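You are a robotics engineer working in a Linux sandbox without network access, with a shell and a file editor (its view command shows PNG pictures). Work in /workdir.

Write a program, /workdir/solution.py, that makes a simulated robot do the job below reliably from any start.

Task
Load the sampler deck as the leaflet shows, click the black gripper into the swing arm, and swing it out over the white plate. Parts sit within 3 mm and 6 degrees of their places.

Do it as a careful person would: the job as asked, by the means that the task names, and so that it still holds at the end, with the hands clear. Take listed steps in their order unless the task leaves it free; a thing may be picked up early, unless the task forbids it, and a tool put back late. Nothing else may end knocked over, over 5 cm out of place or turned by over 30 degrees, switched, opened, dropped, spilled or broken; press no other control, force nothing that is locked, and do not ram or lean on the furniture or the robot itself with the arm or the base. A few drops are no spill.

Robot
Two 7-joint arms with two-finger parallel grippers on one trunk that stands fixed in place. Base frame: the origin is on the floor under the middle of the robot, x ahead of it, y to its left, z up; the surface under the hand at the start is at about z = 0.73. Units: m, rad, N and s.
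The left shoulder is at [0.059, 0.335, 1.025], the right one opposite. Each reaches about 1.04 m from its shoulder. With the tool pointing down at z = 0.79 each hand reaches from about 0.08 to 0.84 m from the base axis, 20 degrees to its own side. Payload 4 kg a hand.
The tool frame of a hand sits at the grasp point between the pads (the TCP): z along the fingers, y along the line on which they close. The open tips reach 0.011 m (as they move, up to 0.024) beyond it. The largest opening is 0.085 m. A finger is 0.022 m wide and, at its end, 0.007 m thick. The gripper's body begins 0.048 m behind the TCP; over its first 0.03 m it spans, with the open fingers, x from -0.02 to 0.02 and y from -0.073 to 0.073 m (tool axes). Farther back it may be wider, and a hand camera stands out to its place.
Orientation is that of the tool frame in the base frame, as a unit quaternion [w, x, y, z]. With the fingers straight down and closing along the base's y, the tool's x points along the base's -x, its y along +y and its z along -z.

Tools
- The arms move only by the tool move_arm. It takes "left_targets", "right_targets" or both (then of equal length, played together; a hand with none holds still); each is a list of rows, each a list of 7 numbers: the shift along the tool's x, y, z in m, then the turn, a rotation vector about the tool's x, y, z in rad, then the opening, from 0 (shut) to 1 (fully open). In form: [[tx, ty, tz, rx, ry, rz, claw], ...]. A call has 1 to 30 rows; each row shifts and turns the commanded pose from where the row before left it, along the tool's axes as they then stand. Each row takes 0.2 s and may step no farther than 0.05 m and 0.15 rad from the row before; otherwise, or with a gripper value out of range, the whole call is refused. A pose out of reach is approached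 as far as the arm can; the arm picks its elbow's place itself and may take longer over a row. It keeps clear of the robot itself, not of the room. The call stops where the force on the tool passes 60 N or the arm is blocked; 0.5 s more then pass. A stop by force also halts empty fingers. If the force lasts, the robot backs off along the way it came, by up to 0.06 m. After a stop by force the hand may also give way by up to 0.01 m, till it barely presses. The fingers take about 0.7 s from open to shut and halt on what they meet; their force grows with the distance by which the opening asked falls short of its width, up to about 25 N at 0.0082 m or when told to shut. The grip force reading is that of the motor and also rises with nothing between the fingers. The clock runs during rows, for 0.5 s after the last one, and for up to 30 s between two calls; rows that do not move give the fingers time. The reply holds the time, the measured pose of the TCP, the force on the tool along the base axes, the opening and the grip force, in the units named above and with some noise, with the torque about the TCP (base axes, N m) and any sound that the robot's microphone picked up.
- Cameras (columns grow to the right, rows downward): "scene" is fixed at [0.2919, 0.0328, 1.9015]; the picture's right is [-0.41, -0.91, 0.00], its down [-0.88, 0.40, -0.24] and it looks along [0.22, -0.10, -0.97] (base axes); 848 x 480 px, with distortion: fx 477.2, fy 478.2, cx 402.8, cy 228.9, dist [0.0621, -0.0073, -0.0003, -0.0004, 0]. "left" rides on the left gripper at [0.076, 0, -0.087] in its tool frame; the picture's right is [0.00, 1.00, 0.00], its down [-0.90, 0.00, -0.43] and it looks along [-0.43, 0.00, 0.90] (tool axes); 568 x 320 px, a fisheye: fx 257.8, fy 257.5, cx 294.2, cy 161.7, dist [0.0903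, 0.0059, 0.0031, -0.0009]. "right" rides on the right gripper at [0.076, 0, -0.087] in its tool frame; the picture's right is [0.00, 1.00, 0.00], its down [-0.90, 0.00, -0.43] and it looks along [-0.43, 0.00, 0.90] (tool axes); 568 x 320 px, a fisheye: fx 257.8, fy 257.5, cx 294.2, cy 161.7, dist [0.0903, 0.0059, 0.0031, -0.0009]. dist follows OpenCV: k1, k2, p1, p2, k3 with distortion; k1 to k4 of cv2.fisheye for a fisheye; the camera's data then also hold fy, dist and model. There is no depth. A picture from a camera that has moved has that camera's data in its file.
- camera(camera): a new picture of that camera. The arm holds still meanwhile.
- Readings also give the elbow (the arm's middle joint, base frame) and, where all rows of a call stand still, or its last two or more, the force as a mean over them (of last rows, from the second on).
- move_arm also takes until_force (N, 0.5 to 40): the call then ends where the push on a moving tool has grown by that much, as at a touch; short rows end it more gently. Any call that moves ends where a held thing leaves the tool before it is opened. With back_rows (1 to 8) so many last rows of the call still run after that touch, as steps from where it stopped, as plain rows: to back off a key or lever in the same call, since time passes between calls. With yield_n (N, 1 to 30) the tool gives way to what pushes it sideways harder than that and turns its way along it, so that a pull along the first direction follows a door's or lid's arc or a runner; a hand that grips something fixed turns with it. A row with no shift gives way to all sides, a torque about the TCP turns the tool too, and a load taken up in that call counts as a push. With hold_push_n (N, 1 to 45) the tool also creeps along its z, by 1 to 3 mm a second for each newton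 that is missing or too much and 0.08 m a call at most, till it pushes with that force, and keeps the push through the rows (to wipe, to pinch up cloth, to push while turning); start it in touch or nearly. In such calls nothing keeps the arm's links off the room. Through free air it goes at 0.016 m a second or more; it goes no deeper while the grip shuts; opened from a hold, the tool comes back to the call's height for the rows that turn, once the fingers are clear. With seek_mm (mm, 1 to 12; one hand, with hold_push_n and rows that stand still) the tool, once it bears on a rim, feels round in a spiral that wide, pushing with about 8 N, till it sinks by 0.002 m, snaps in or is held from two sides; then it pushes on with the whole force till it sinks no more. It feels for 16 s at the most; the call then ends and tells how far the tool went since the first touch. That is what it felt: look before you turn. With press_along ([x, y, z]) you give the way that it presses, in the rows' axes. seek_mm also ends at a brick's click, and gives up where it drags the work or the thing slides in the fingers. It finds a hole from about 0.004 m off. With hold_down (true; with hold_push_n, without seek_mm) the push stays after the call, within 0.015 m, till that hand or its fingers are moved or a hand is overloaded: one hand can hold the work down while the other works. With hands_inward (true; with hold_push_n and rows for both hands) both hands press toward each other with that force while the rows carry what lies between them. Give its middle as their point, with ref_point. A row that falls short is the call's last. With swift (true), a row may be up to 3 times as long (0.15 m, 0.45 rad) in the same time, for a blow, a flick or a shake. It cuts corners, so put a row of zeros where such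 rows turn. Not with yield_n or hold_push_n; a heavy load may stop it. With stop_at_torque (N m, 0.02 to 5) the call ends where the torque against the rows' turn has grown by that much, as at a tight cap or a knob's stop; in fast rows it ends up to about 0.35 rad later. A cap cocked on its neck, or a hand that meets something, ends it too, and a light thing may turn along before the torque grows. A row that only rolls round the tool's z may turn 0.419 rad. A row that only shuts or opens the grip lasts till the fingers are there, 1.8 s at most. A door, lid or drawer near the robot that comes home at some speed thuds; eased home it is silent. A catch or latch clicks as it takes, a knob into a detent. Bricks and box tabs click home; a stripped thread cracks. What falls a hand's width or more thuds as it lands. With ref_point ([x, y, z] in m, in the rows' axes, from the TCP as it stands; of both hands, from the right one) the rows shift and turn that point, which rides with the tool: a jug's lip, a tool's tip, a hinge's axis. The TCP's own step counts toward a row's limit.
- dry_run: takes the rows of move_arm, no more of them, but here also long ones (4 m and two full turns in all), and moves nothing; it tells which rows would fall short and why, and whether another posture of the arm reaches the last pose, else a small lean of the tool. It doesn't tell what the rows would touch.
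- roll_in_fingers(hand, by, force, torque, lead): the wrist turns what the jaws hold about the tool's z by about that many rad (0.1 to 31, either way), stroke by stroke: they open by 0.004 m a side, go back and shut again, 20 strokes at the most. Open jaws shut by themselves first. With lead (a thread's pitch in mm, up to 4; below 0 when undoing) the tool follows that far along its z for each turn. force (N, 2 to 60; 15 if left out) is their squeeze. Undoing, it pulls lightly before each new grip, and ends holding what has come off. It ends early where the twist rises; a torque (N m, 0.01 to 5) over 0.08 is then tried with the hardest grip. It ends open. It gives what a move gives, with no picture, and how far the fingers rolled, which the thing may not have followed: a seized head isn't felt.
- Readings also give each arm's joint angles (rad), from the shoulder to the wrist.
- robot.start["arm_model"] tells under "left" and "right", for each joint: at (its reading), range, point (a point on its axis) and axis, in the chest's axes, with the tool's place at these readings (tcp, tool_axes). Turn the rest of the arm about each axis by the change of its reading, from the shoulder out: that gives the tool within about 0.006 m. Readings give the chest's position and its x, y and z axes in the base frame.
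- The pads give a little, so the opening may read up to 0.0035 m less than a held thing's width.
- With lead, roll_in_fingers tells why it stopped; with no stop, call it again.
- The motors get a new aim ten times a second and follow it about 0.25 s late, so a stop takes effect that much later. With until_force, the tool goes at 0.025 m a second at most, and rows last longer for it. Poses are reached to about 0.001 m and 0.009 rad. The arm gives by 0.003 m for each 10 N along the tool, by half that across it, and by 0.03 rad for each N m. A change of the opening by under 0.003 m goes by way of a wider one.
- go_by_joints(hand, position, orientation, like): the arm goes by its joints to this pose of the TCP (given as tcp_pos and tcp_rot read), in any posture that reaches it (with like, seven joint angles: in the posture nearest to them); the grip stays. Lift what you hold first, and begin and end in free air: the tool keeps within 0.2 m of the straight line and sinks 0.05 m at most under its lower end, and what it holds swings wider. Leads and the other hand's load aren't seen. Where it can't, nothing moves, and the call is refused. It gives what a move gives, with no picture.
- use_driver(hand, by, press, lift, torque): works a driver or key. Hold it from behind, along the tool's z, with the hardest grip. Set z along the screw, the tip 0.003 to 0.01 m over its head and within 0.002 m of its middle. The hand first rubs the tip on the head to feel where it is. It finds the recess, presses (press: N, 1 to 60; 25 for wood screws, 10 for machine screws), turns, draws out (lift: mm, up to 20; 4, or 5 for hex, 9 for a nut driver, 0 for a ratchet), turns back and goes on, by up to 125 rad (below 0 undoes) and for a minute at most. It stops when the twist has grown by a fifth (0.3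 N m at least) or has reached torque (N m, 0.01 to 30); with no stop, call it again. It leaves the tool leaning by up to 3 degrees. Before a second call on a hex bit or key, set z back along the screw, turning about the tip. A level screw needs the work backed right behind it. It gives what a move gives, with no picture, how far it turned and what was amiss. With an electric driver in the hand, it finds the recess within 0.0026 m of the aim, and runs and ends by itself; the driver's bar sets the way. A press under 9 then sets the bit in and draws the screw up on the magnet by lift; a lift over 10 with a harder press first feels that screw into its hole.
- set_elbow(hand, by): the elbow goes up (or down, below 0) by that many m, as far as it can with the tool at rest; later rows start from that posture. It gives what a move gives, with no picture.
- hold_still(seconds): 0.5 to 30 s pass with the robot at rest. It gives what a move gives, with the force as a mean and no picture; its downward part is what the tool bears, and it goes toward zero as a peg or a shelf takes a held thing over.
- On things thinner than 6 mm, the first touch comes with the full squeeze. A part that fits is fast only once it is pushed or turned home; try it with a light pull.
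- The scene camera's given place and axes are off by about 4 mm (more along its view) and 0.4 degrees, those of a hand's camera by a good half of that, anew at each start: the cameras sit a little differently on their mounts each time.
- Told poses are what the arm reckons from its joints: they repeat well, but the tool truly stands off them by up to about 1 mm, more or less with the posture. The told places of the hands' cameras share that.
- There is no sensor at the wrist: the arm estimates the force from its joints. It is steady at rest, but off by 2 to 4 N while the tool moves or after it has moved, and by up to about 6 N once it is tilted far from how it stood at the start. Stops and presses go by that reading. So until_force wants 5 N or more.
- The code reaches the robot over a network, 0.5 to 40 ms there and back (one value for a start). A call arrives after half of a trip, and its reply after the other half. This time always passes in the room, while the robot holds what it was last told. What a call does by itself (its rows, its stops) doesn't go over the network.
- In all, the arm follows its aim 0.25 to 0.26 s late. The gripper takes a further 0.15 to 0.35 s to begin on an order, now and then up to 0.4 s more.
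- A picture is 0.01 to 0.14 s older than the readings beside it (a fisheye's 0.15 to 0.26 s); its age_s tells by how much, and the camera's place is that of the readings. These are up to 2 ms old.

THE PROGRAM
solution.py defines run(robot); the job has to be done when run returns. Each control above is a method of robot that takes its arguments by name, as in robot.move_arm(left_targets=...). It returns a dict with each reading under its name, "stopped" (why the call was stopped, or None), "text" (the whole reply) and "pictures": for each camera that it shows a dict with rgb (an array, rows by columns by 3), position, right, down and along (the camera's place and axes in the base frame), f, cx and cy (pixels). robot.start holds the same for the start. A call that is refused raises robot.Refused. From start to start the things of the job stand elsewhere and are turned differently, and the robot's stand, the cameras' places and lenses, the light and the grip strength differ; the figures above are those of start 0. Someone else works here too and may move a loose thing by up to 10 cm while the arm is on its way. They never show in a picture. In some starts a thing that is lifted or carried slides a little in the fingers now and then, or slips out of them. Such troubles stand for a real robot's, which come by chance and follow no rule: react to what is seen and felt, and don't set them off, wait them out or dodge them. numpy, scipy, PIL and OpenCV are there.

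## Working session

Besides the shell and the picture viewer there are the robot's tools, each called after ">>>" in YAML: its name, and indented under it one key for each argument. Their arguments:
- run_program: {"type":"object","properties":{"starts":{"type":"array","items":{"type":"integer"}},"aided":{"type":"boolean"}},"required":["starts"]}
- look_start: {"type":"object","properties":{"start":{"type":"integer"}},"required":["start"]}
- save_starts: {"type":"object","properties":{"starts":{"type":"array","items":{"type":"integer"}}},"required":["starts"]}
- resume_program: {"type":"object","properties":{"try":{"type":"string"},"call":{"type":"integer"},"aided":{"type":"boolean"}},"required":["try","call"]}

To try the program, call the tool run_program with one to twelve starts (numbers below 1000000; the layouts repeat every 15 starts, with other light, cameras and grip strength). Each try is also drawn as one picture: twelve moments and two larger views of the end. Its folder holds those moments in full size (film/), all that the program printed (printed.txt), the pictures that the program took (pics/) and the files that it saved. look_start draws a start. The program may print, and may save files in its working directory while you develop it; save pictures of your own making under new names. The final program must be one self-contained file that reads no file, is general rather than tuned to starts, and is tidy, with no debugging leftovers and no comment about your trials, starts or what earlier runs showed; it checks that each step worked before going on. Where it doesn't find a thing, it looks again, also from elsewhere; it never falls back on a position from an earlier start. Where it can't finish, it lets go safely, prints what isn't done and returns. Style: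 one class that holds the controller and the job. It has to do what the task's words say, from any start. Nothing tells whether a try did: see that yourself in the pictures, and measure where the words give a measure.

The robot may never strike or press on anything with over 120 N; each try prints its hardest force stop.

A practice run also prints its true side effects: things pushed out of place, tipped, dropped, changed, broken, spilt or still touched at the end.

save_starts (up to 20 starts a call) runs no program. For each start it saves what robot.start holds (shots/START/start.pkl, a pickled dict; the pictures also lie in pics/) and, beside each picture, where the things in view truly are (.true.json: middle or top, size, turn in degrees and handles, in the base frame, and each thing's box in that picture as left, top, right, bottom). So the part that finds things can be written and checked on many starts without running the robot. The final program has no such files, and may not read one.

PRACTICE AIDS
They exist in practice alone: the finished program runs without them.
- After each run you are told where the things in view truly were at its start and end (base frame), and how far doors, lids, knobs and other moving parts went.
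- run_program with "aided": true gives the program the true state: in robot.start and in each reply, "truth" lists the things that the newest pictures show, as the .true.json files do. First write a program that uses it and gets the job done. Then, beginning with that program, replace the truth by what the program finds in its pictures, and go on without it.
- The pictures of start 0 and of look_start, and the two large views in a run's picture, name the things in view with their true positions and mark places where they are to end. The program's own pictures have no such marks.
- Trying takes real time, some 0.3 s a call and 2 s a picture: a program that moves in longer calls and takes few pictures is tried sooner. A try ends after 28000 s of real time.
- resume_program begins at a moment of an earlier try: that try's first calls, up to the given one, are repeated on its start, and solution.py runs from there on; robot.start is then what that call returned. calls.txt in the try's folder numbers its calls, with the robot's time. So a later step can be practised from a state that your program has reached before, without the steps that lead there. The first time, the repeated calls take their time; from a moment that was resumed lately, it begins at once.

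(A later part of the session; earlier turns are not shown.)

View /workdir/v/a.png

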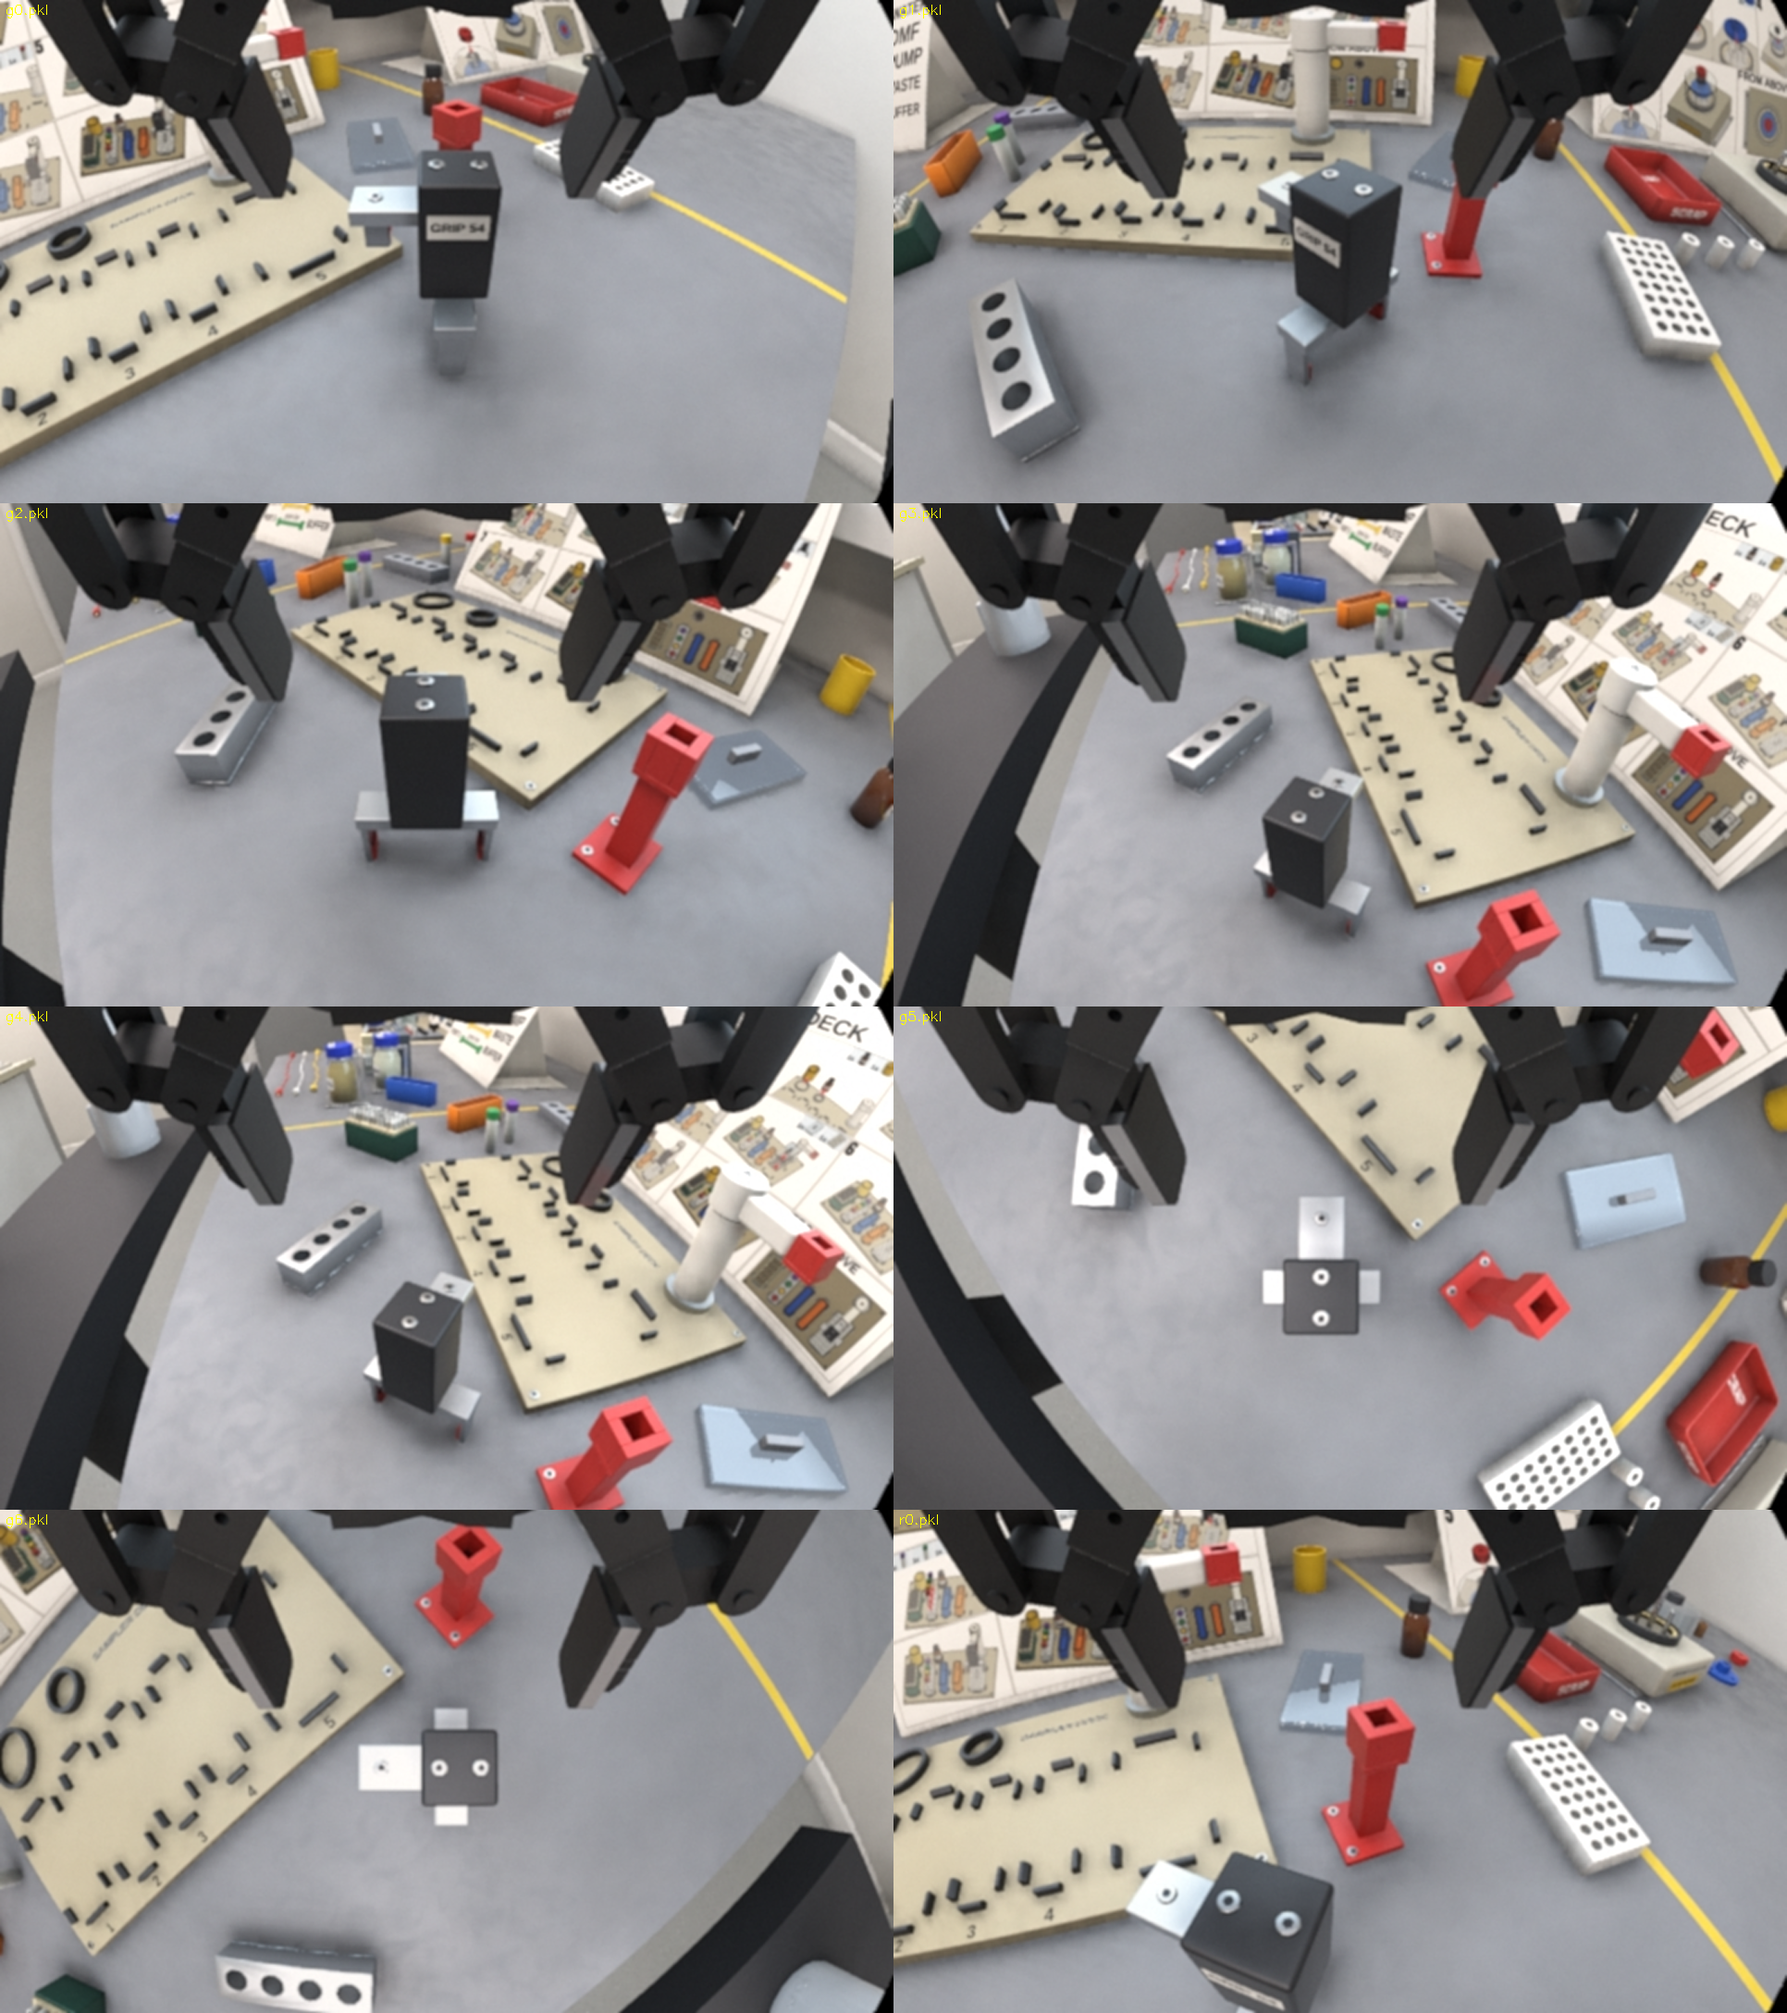

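View /workdir/v/b.png

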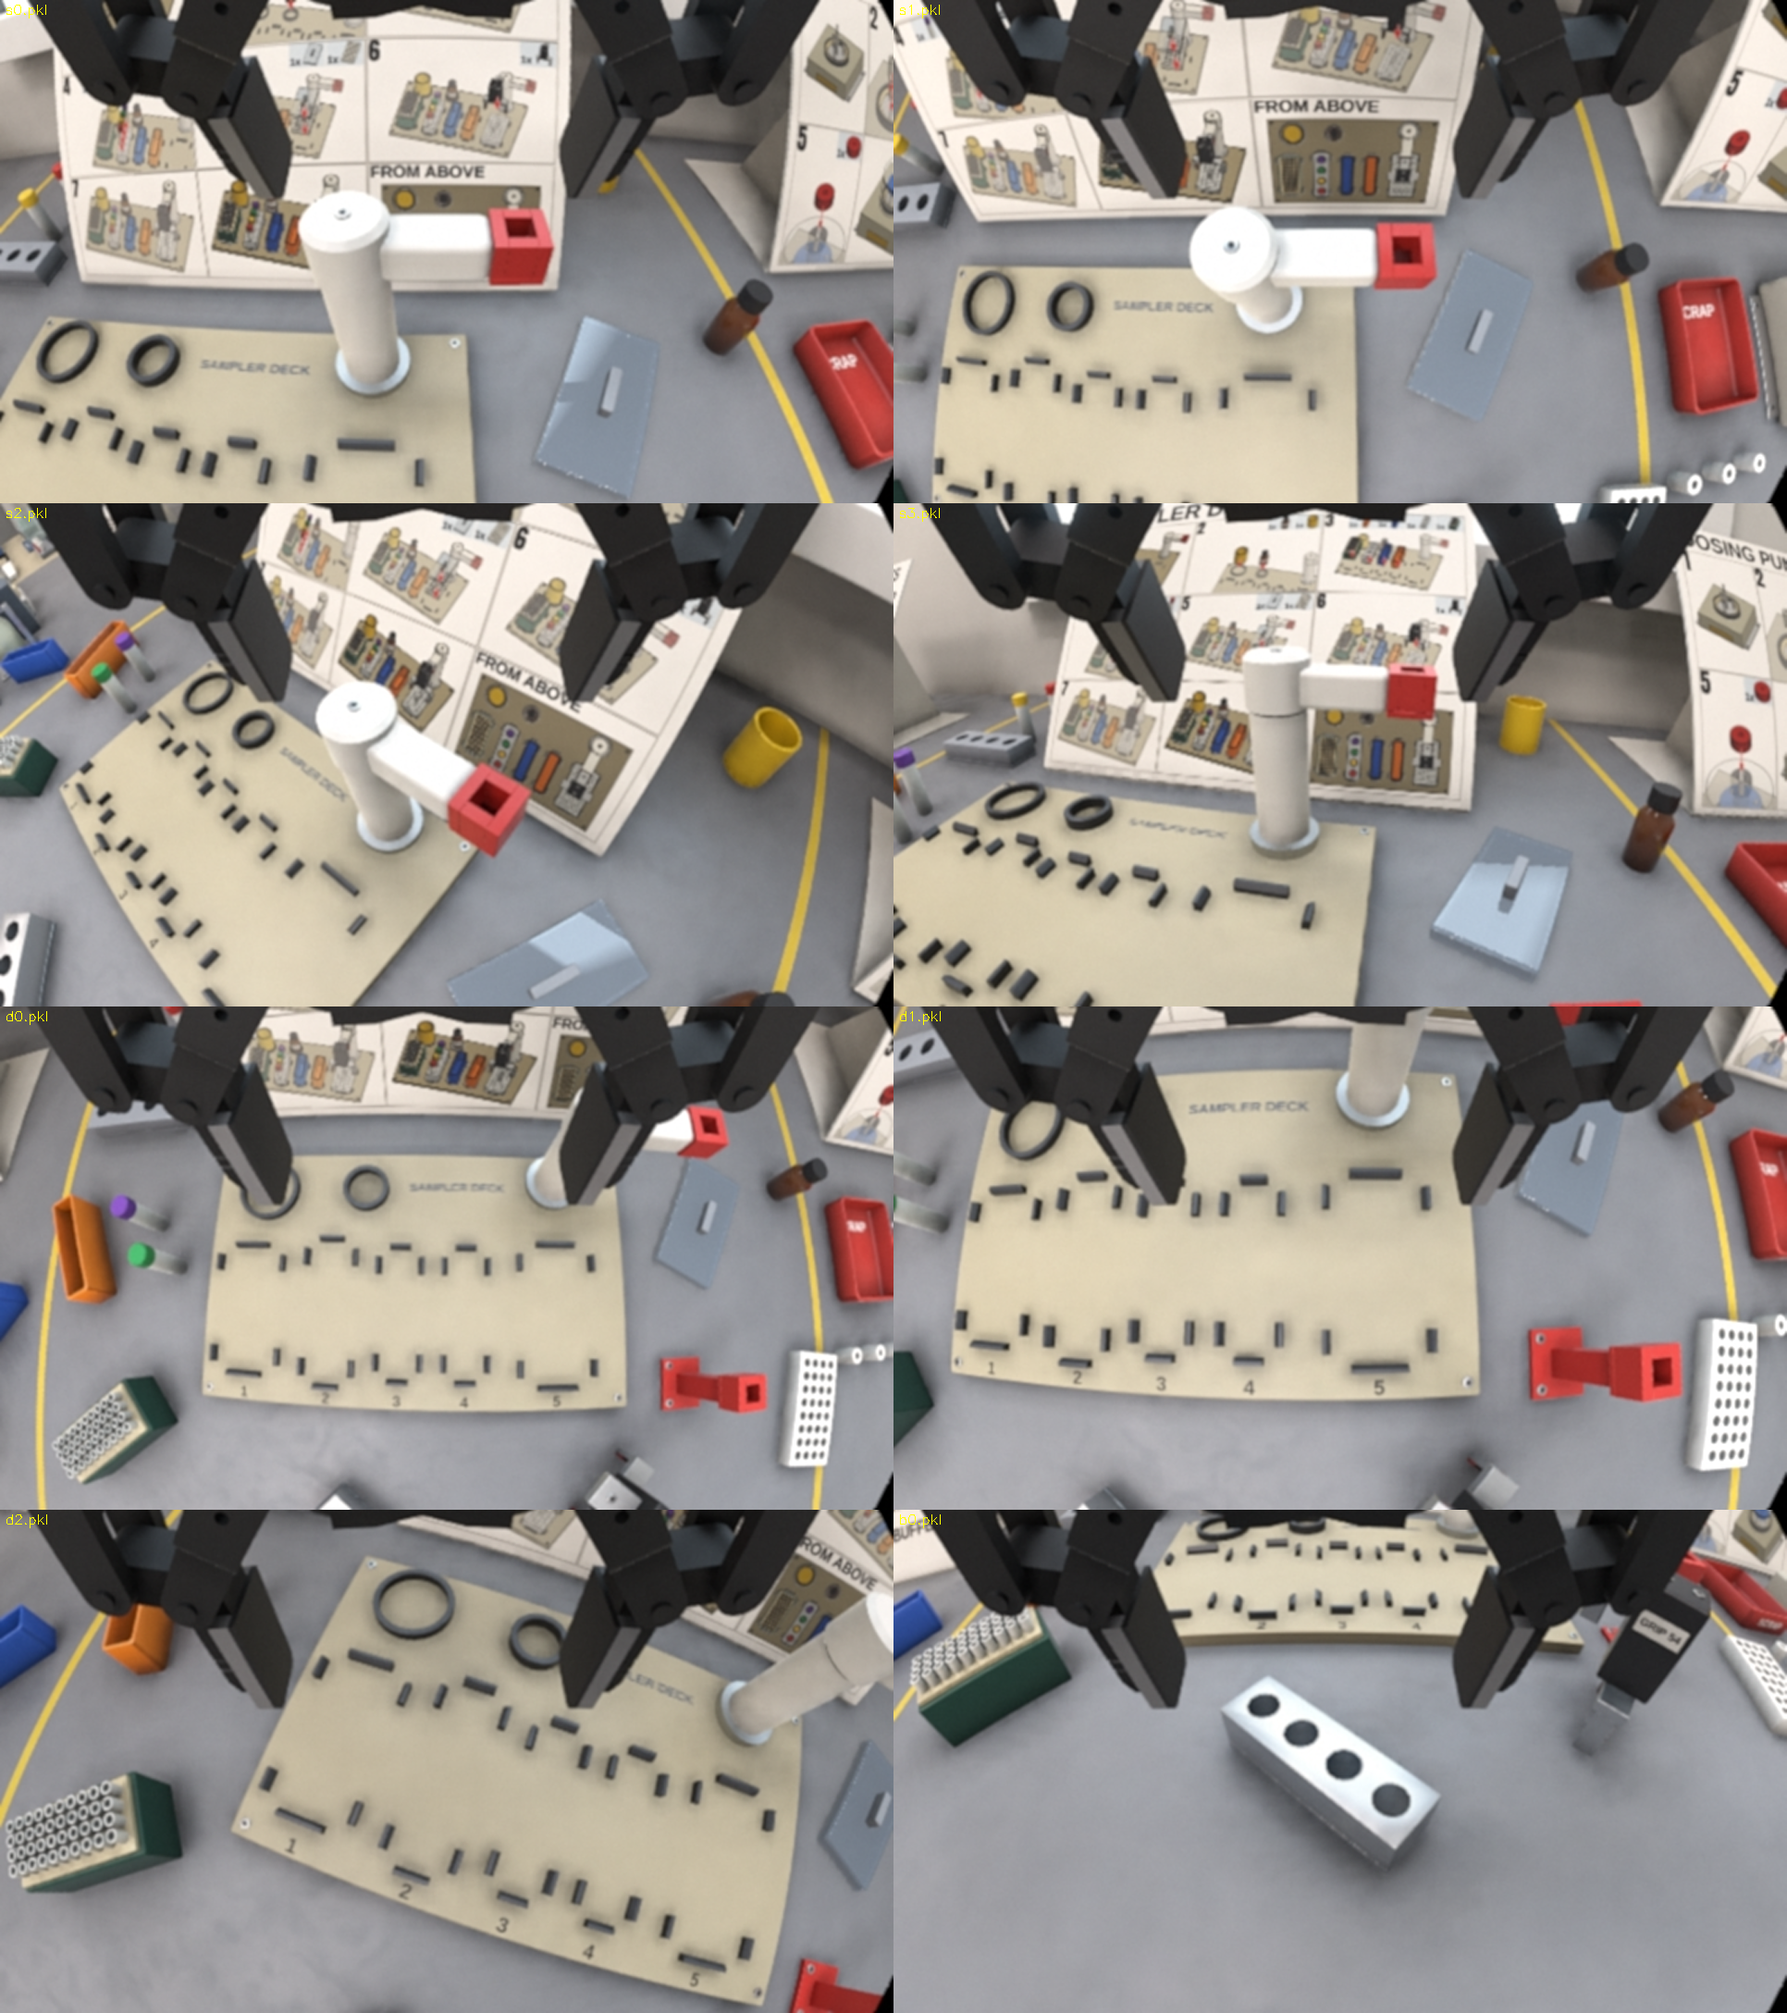

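View /workdir/v/c.png

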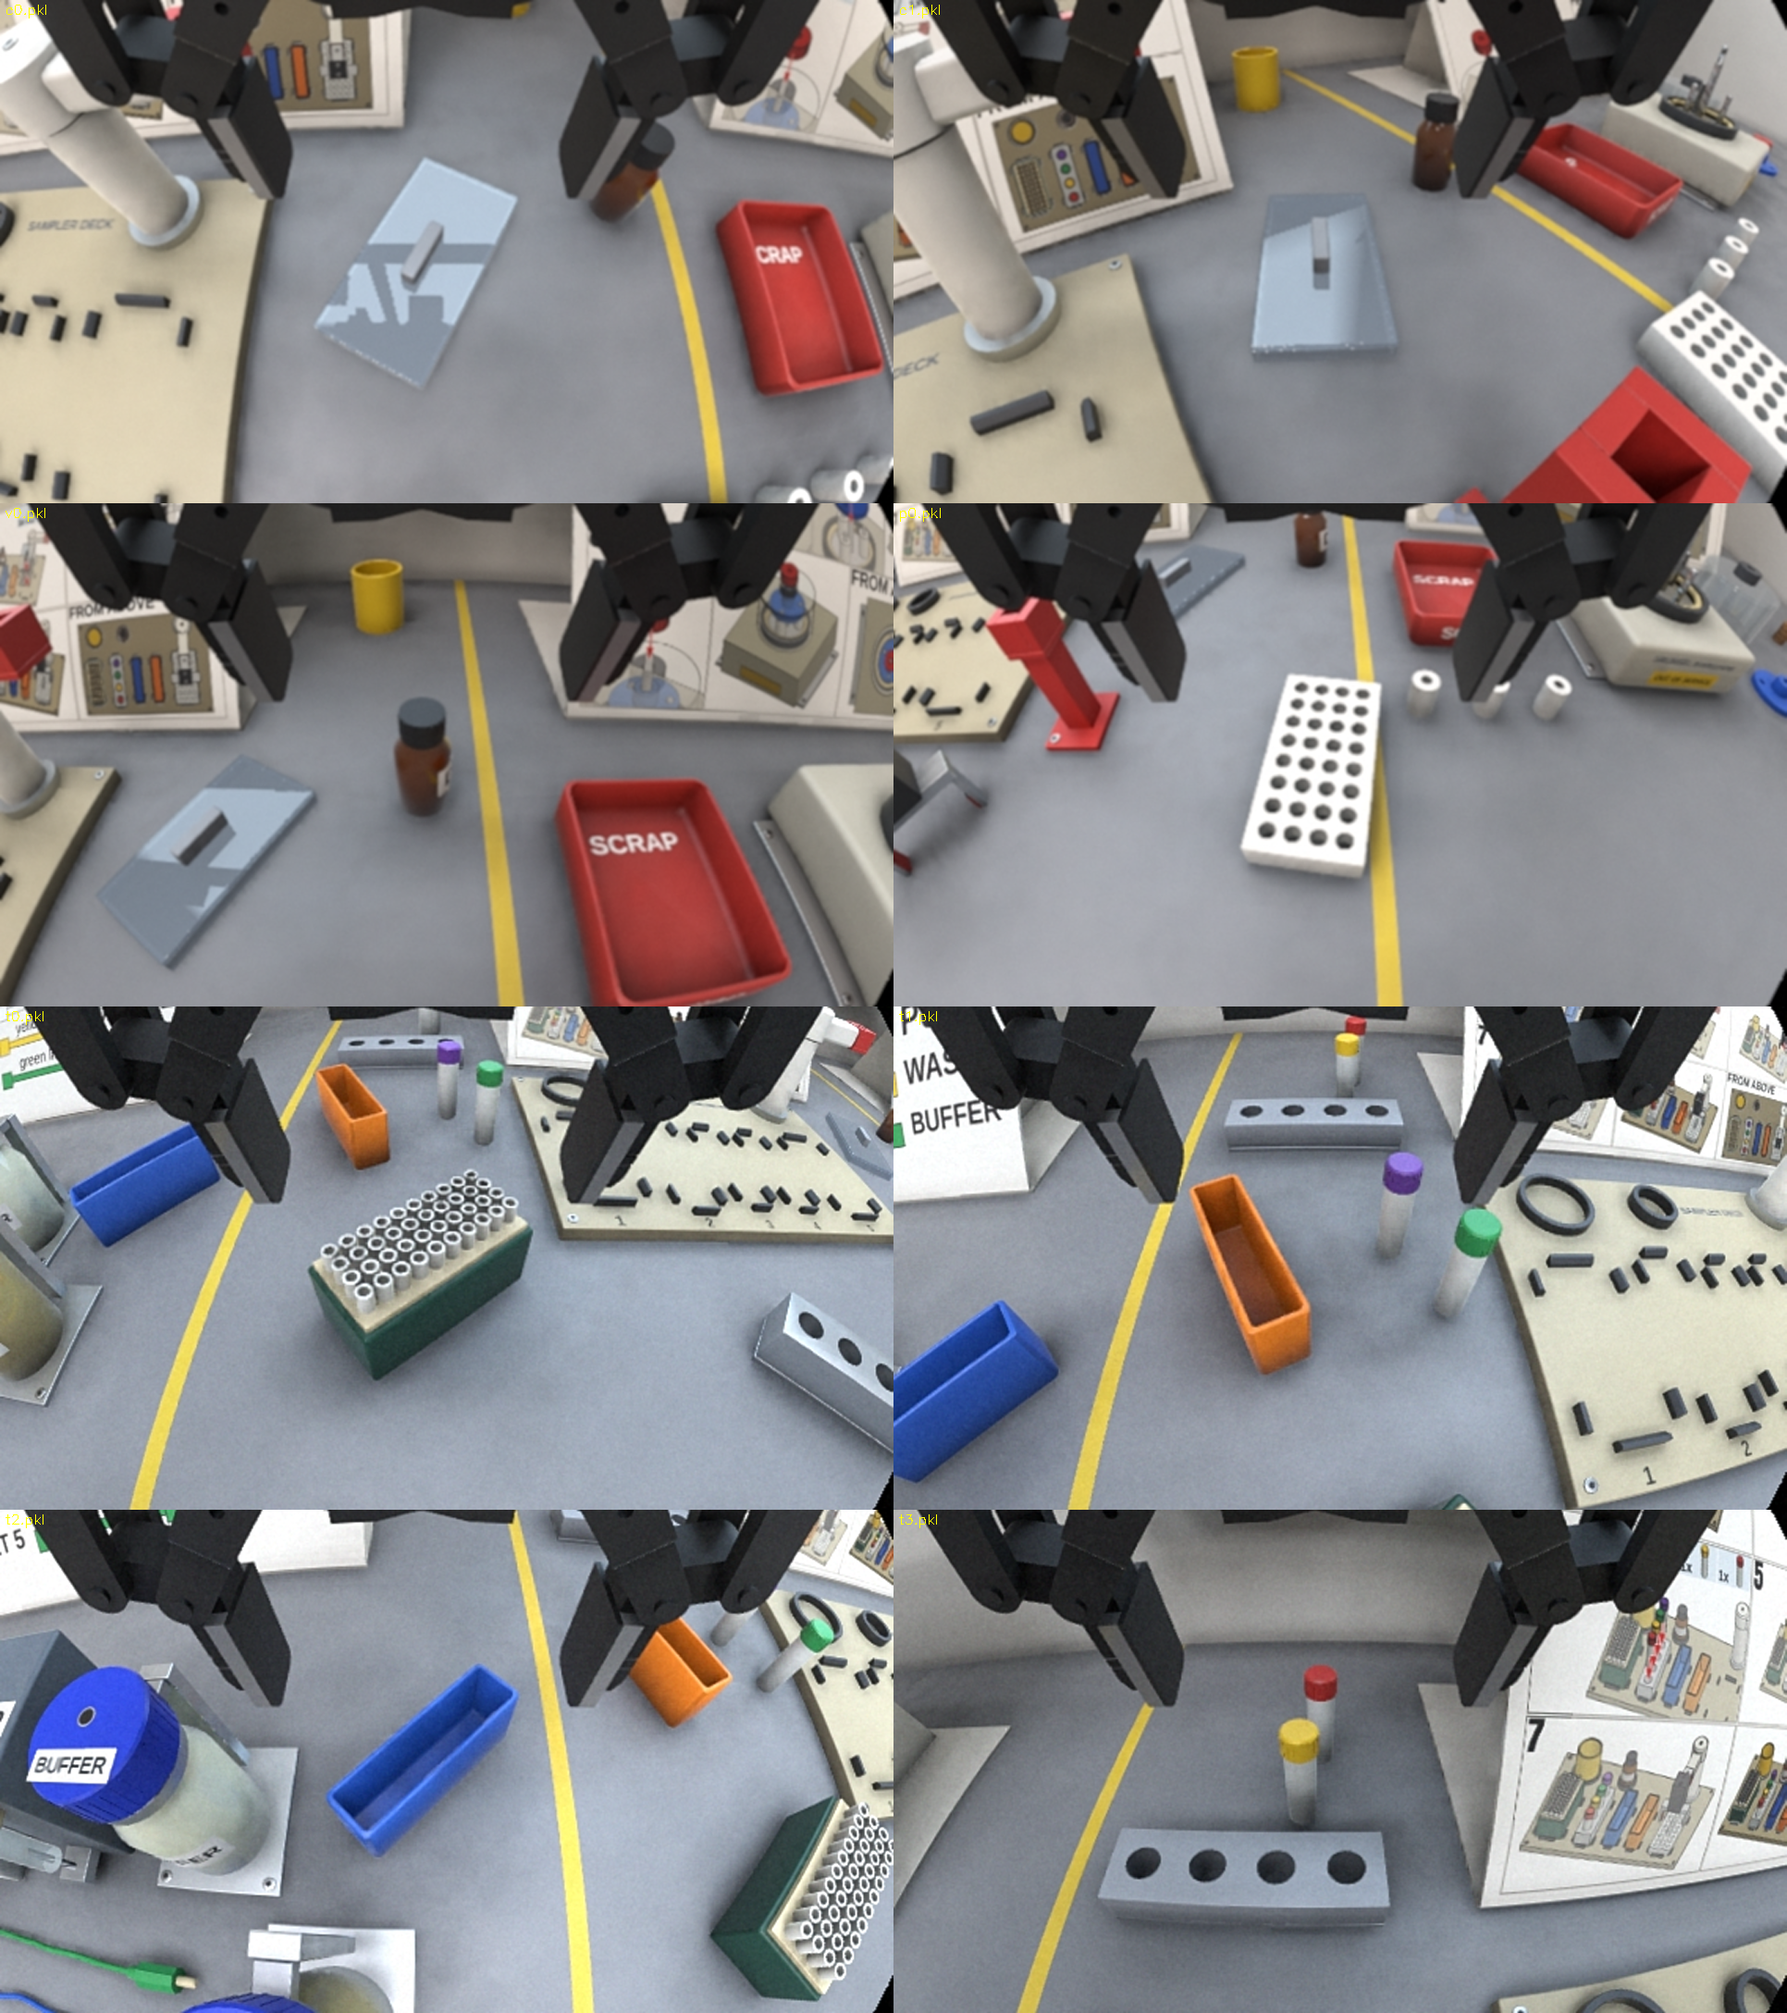

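```bash
cd /workdir; cat > dev/cam.py <<'E'
import numpy as np, cv2, pickle, json
from scipy.spatial.transform import Rotation as Rot
class Cam:
    def __init__(s,p):
        s.rgb=p['rgb']; s.c=np.array(p['position'],float)
        R=np.array([p['right'],p['down'],p['along']],float).T
        U,_,V=np.linalg.svd(R); s.R=U@V
        s.f=np.array([p['f'],p['fy']]); s.pp=np.array([p['cx'],p['cy']]); s.k=np.array(p['dist']); s.fish=p['model']=='fisheye'
    def corr(s,d):
        s.c=s.c+s.R@d[:3]; s.R=s.R@Rot.from_rotvec(d[3:6]).as_matrix(); return s
    def proj(s,P):
        q=(np.asarray(P,float)-s.c)@s.R
        r=np.hypot(q[...,0],q[...,1])+1e-12
        if s.fish:
            t=np.arctan2(r,q[...,2]); t2=t*t; k=s.k
            td=t*(1+t2*(k[0]+t2*(k[1]+t2*(k[2]+t2*k[3]))))
            return q[...,:2]*(td/r)[...,None]*s.f+s.pp
        x=q[...,:2]/q[...,2:]; r2=(x**2).sum(-1); k=s.k
        return x*(1+k[0]*r2+k[1]*r2**2)[...,None]*s.f+s.pp
    def ray(s,uv):
        x=(np.asarray(uv,float)-s.pp)/s.f; td=np.linalg.norm(x,axis=-1)+1e-12; t=td.copy(); k=s.k
        for _ in range(20):
            t2=t*t; t=td/(1+t2*(k[0]+t2*(k[1]+t2*(k[2]+t2*k[3]))))
        d=np.concatenate([x/td[...,None]*np.sin(t)[...,None],np.cos(t)[...,None]],-1)
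        return d@s.R.T
    def onz(s,uv,z):
        d=s.ray(uv); return s.c+d*((z-s.c[2])/d[...,2])[...,None]
    def plane(s,o,ex,ey,w,h,res):
        "o centre; ex image right, ey image down"
        u=(np.arange(int(round(w/res)))+.5)*res-w/2; v=(np.arange(int(round(h/res)))+.5)*res-h/2
        P=np.array(o)+u[None,:,None]*np.array(ex)+v[:,None,None]*np.array(ey)
        uv=s.proj(P).astype(np.float32)
        return cv2.remap(s.rgb,uv[...,0],uv[...,1],cv2.INTER_CUBIC)
def load(f): return Cam(pickle.load(open(f,'rb'))['pic'])
def grid(im,res,step=0.01):
    im=im.copy(); h,w=im.shape[:2]; ov=im.copy()
    for i in range(-60,61):
        c=(255,0,255) if i%5==0 else (0,255,255)
        x=int(round(w/2+i*step/res-.5)); y=int(round(h/2+i*step/res-.5))
        cv2.line(ov,(x,0),(x,h),c,1); cv2.line(ov,(0,y),(w,y),c,1)
    return cv2.addWeighted(im,0.7,ov,0.3,0)
def save(f,im): cv2.imwrite(f,np.ascontiguousarray(im[:,:,::-1]))
E
python3 - <<'E'
import sys; sys.path.insert(0,'dev')
from cam import *
from scipy.optimize import least_squares
# bundle adjust camera mount using feature tracks on the deck plane
R='runs/004_start0/'
names=['d0','d1','d2','s0','s1','s2','s3','g3','g4','g6','g2','g1','r0']
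for z in [0.738,0.740,0.742,0.744]:
    ims=[load(R+n+'.pkl').plane([0.635,-0.06,z],[0,-1,0],[-1,0,0],0.36,0.24,0.0005).astype(float) for n in names[:7]]
    med=np.median(ims,0)
    print(z,np.mean(np.minimum(np.abs(np.array(ims)-med),30)))
im=load(R+'d0.pkl').plane([0.635,-0.06,0.742],[0,-1,0],[-1,0,0],0.36,0.24,0.00025)
save('v/a.png',grid(im,0.00025))
E
```

```text
0.738 12.544000496031746
0.74 12.66399181547619
0.742 12.907653494268077
0.744 13.266862736992945
```

View /workdir/v/a.png

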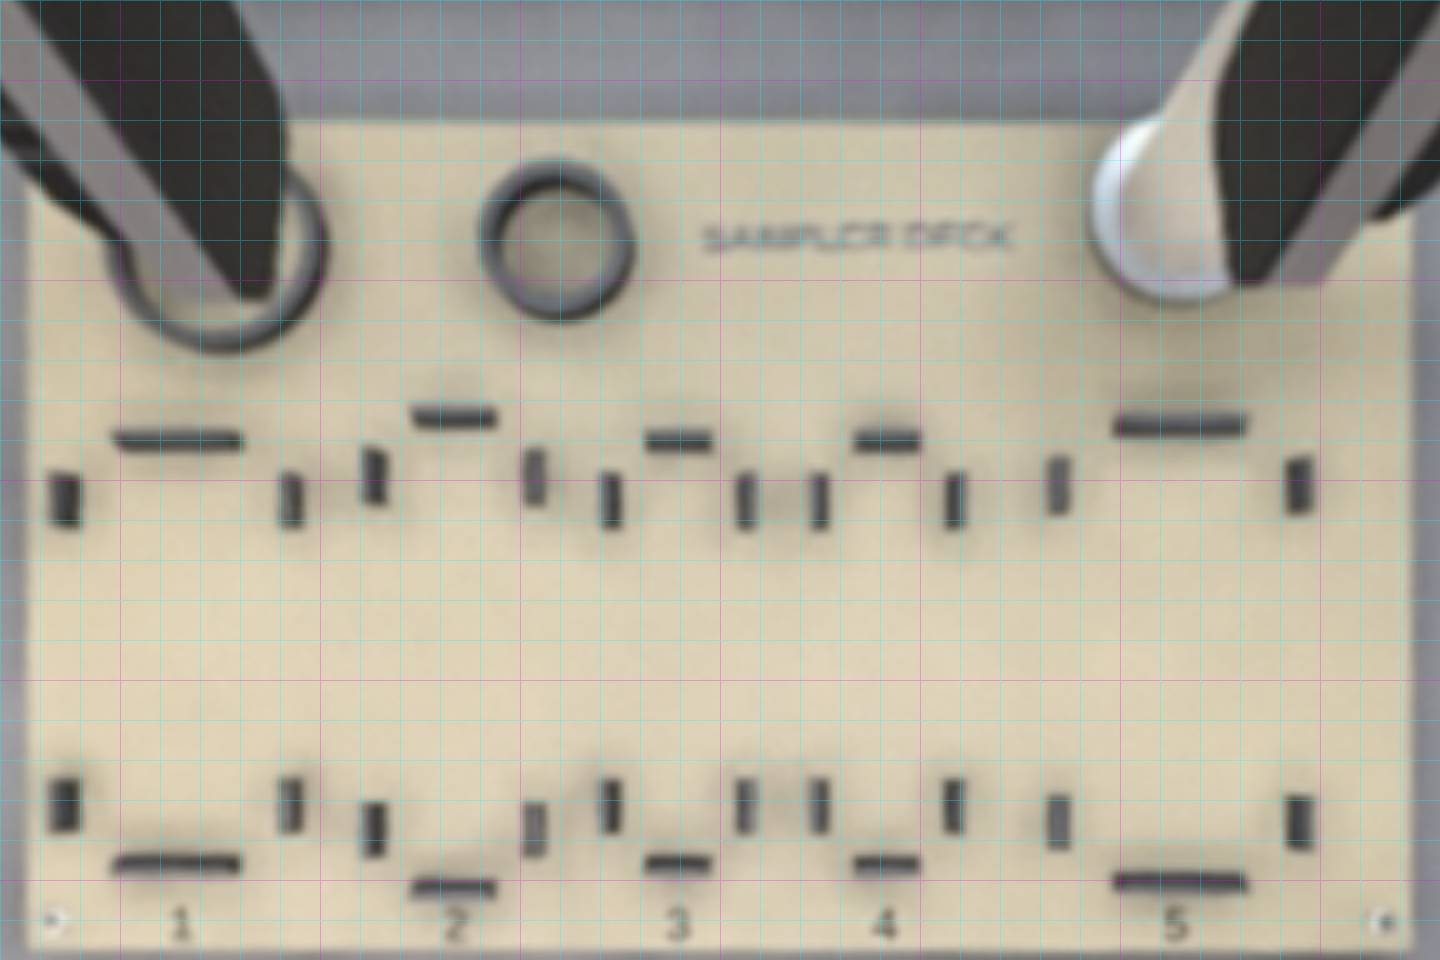

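```bash
cd /workdir; cat > dev/base.py <<'E'
import time, pickle
import numpy as np, cv2
from scipy.spatial.transform import Rotation as Rot
rad=np.radians
def quat_R(q): return Rot.from_quat([q[1],q[2],q[3],q[0]]).as_matrix()
R0=np.diag([-1.,1.,-1.])
def att(a):
    "a = yaw, lean x, lean y (fingers point toward lean)"
    return Rot.from_rotvec([a[2],-a[1],0]).as_matrix()@Rot.from_rotvec([0,0,a[0]]).as_matrix()@R0
SIDE={'left':1,'right':-1}
class B:
    def __init__(s,robot):
        s.r=robot; s.last=robot.start; s.op={'left':1.,'right':1.}; s.n=0
        s.aim={h:s.pose(h) for h in SIDE}; s.a={h:np.zeros(3) for h in SIDE}; s.verbose=True
    def pose(s,h): return np.array(s.last[h+'_tcp_pos']), quat_R(s.last[h+'_tcp_rot'])
    def go(s,h,p=None,a=None,op=None,**kw):
        return s.go2({h:(p,a,op)},**kw)
    def go2(s,T,step=0.048,**kw):
        n=1;G={}
        for h,(p,a,op) in T.items():
            p=s.aim[h][0] if p is None else np.array(p,float); a=s.a[h] if a is None else np.array(a,float)
            if op is not None: s.op[h]=op
            G[h]=(p,a)
            n=int(max(n,np.ceil(np.linalg.norm(p-s.aim[h][0])/step),np.ceil(np.linalg.norm(a-s.a[h])/0.135)))
        rows={}
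        for h,(p,a) in G.items():
            p0,Rc=s.aim[h]; rows[h]=[]
            for i in range(1,n+1):
                Rn=att(s.a[h]+(a-s.a[h])*i/n)
                rows[h].append([float(x) for x in [*(Rc.T@(p-p0)/n),*Rot.from_matrix(Rc.T@Rn).as_rotvec(),s.op[h]]]); Rc=Rn
            s.aim[h]=(p,Rc); s.a[h]=a
        t=time.time()
        for i in range(0,n,30):
            s.last=s.r.move_arm(**{h+'_targets':rows[h][i:i+30] for h in rows},**kw)
        for h,(p,a) in G.items():
            p1,R1=s.pose(h)
            if s.verbose: print('go',h,np.round(p,4),'err',np.round((p1-p)*1000,1),np.round(Rot.from_matrix(R1@att(a).T).as_rotvec(),3),'F',s.last[h+'_wrist_force'],'op',s.last[h+'_opening'],s.last[h+'_grip_force'],s.last['stopped'],'t',s.last['time_s'],'rt %.1f'%(time.time()-t),s.last[h+'_joint angles'])
            if s.last['stopped'] or np.linalg.norm(p1-p)>0.005: s.aim[h]=(p1,R1)
        return s.last
    def pic(s,c,name=None):
        r=s.r.camera(camera=c); p=r['pictures'][c]
        s.n+=1
        pickle.dump(dict(pic=p,hand=c,truth=r.get('truth'),r={k:v for k,v in r.items() if k!='pictures'}),open(f'{name or s.n}.pkl','wb'))
        return p
def cam_pose(target,dist,a):
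    R=att(a); al=R@np.array([-.43,0,.903]); c=np.array(target)-dist*al
    return c-R@np.array([.076,0,-.087])
E
cat dev/base.py > solution.py; cat >> solution.py <<'E'
def run(robot):
    b=B(robot); pi=np.pi
    import os
    print(os.getcwd(), os.path.exists('/workdir/dev/base.py'), os.cpu_count())
    b.go2({'left':([0.45,0.30,1.05],[pi/2,0,0],None),'right':([0.45,-0.1,1.0],[-pi,0,0],None)})
    b.go('left',[0.45,0.18,1.02],[pi/2,0,-rad(75)])
    b.pic('left','h0')
    b.go('right',None,[-pi/2,0,0]); 
    b.go('left',[0.45,0.22,1.02]); b.pic('left','h1')
    b.go('left',[0.45,0.14,1.0]); b.go('right',None,[-1.5*pi,0,0]);b.pic('left','h2')
    b.go('right',op=0.3); b.go('right'); b.go('right'); b.pic('left','h3'); b.pic('right','f3')
    b.go('right',op=0.); b.go('right');b.pic('left','h4'); b.pic('right','f4')
    b.go('left',[0.4,0.45,1.05],[pi/2,0,0])
    b.go('right',[0.36,-0.30,0.9],[-pi,0,0])
    for d in ([0,0,0],[0.0005,0,0],[0.0005,0,0],[0.0005,0,0],[0,0.001,0],[0,-0.001,0],[0,0,-0.05],[0,0,-0.05],[0,0,-0.02]):
        b.go('right',b.aim['right'][0]+d)
    r=b.go('right',[0.36,-0.30,0.745],until_force=6,step=0.004); print(r['text'])
    b.go('right'); b.go('right',b.aim['right'][0]+[0,0,0.01]); b.go('right')
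    b.go('right',[0.36,-0.30,0.745],until_force=6,step=0.002)
    b.go('right',[0.36,-0.30,0.9])
    t=time.time(); r=robot.dry_run(right_targets=[[0.6,0,0,0,0,0,1]]); print(r,time.time()-t)
    r=robot.dry_run(right_targets=[[0.2,0,0,0,0,0,1],[0,0,0,0,0,1.5,1],[0,0,0,0,0,2.5,1]]); print(r)
    r=robot.dry_run(right_targets=[[0.2,0,0,0,0,0,1]]); print(r)
    b.go('right',[1.0,-0.40,0.95],[-pi,0,0]); print(b.last['text'])
    b.go('right',[0.6,-0.40,0.95])
    b.go('right',[0.7,-0.40,1.0],[-pi,rad(80),0],op=1); b.pic('right','w0')
    b.go('right',[0.75,-0.40,1.15],[-pi,rad(60),0],op=1); b.pic('right','w1')
E
```

```text
(no output)
```

>>> run_program:
  starts: [0]

```text
start 0: the program ran to its end; ended at 54 s after 44 calls; force stops 0; side effects: none; picture: runs/005_start0/film.png
truly, at the start (base frame, m): tip rack middle [0.479, 0.197, 0.757], turned 39.0 degrees; tube block middle [0.406, -0.037, 0.745], turned -43.0 degrees; blue trough middle [0.559, 0.398, 0.751], turned -135.0 degrees; orange trough middle [0.64, 0.257, 0.751], turned -64.0 degrees; assay plate middle [0.498, -0.441, 0.739], turned -98.0 degrees; plate cover middle [0.68, -0.322, 0.741], turned -118.0 degrees; dye vial middle [0.72, -0.433, 0.761], turned 23.0 degrees; waste cup middle [0.927, -0.39, 0.757], turned 35.0 degrees; red cryo tube middle [0.885, 0.189, 0.762], turned 45.0 degrees; yellow cryo tube middle [0.837, 0.199, 0.762], turned 163.0 degrees; green cryo tube middle [0.629, 0.152, 0.762], turned -175.0 degrees; purple cryo tube middle [0.669, 0.18, 0.762], turned 117.0 degrees; plate gripper middle [0.463, -0.205, 0.782], turned 50.0 degrees; swing arm middle [0.705, -0.2, 0.849], turned to 0.0 degrees (shut 0.0, open 90.0); roller middle [0.545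, -0.501, 0.742], turned -90.0 degrees; blue fitting middle [0.411, 0.518, 0.736], turned 0.0 degrees
truly, at the end (base frame, m): tip rack middle [0.479, 0.197, 0.757], turned 39.0 degrees; tube block middle [0.406, -0.037, 0.745], turned -43.0 degrees; blue trough middle [0.559, 0.398, 0.751], turned -135.0 degrees; orange trough middle [0.64, 0.257, 0.751], turned -64.0 degrees; assay plate middle [0.498, -0.441, 0.739], turned -98.0 degrees; plate cover middle [0.68, -0.322, 0.741], turned -118.0 degrees; dye vial middle [0.72, -0.433, 0.761], turned 23.0 degrees; waste cup middle [0.927, -0.39, 0.757], turned 35.0 degrees; red cryo tube middle [0.885, 0.189, 0.762], turned 45.0 degrees; yellow cryo tube middle [0.837, 0.199, 0.762], turned 163.0 degrees; green cryo tube middle [0.629, 0.152, 0.762], turned -175.0 degrees; purple cryo tube middle [0.669, 0.18, 0.762], turned 117.0 degrees; plate gripper middle [0.463, -0.205, 0.782], turned 50.0 degrees; blue fitting middle [0.411, 0.518, 0.736], turned 0.0 degrees; yellow fitting middle [0.374, 0.53, 0.736], turned 0.0 degrees; white fitting middle [0.337, 0.518, 0.736], turned 0.0 degrees
truly, parts that move: swing arm turns from 0 (shut) to 90 (open) degrees: 0 at the start, 0 to 0 on the way, 0 at the end
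, as far along as the tool got t 41.2 rt 1.4 [0.073, 0.604, -0.028, 2.335, 0.075, 0.202, -0.173]
go right [ 0.36 -0.3   0.9 ] err [ 0.2 -0.1  0.3] [ 0.002 -0.002 -0.004] F [-1.5, -0.7, -0.1] op 0.0 19.0 None t 42.5 rt 1.0 [0.021, 0.204, -0.084, 2.176, 0.023, 0.761, -0.124]
{'stopped': None, 'text': 'right hand would fall short: row 1 (row 1: joint 4 at its end (1 is at the shoulder); short by 0.189 m and 0.0 rad; no clear posture reaches the last pose from here)', 'right hand would fall short': 'row 1 (row 1: joint 4 at its end (1 is at the shoulder); short by 0.189 m and 0.0 rad; no clear posture reaches the last pose from here)', 'pictures': {}} 1.3075437545776367
{'stopped': None, 'text': 'every row is in reach', 'every row is in reach': '', 'pictures': {}}
{'stopped': None, 'text': 'every row is in reach', 'every row is in reach': '', 'pictures': {}}
go right [ 1.   -0.4   0.95] err [-237.    38.2  -20.1] [ 0.002 -0.002  0.004] F [-1.7, 0.2, 1.2] op 0.0 18.8 None t 45.8 rt 2.8 [-0.047, 1.267, -0.005, 0.019, 0.003, 1.854, 0.051]
time_s: 45.8
left_tcp_pos: [0.3997, 0.45, 1.051]
left_tcp_rot: [0.0, -0.706, 0.708, 0.0]
left_wrist_force: [0.8, -1.9, 0.0]
left_moment: [0.2, -0.04, -0.01]
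left_opening: 0.0853
left_grip_force: 0.0
left_joint angles: [-0.394, 0.136, -0.059, 1.695, 0.009, 1.309, 1.908]
left_elbow: [0.1111, 0.3569, 1.442]
right_tcp_pos: [0.763, -0.3618, 0.9299]
right_tcp_rot: [-0.001, 1.0, 0.002, 0.001]
right_wrist_force: [-1.7, 0.2, 1.2]
right_moment: [-0.06, -0.23, 0.03]
right_opening: 0.0
right_grip_force: 18.8
right_joint angles: [-0.047, 1.267, -0.005, 0.019, 0.003, 1.854, 0.051]
right_elbow: [0.4607, -0.355, 1.151]
right hand out of reach, approached as far as the arm can: row 9 (row 9: joint 4 at its end (1 is at the shoulder); short by 0.01 m and 0.0 rad)
right joints allow a turn about the tool's z of: [3.142, -2.967]
chest position: [0.0001, 0.0001, 1.0248]
chest axes: [[1.0, 0.0, 0.0], [0.0, 1.0, 0.0], [0.0, 0.0, 1.0]]
go right [ 0.6  -0.4   0.95] err [-0.2  0.4  0.5] [ 0.002  0.    -0.004] F [-1.8, -0.4, 0.9] op 0.0 19.0 None t 48.7 rt 2.0 [-0.143, 0.63, -0.021, 1.281, 0.012, 1.23, 0.119]
go right [ 0.7 -0.4  1. ] err [-0.7 -0.2  0.2] [-0.003  0.002  0.   ] F [-4.0, 1.3, 1.0] op 0.0849 0.1 None t 52.4 rt 2.8 [-0.63, 0.763, -0.586, 2.196, 0.112, -1.066, 0.368]
go right [ 0.75 -0.4   1.15] err [-0.3  0.6  0.4] [-0.002 -0.    -0.001] F [-2.4, 1.1, 0.2] op 0.0849 0.0 None t 54.3 rt 1.3 [-0.396, 0.351, -0.319, 1.616, -0.173, 0.154, 0.314]
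```

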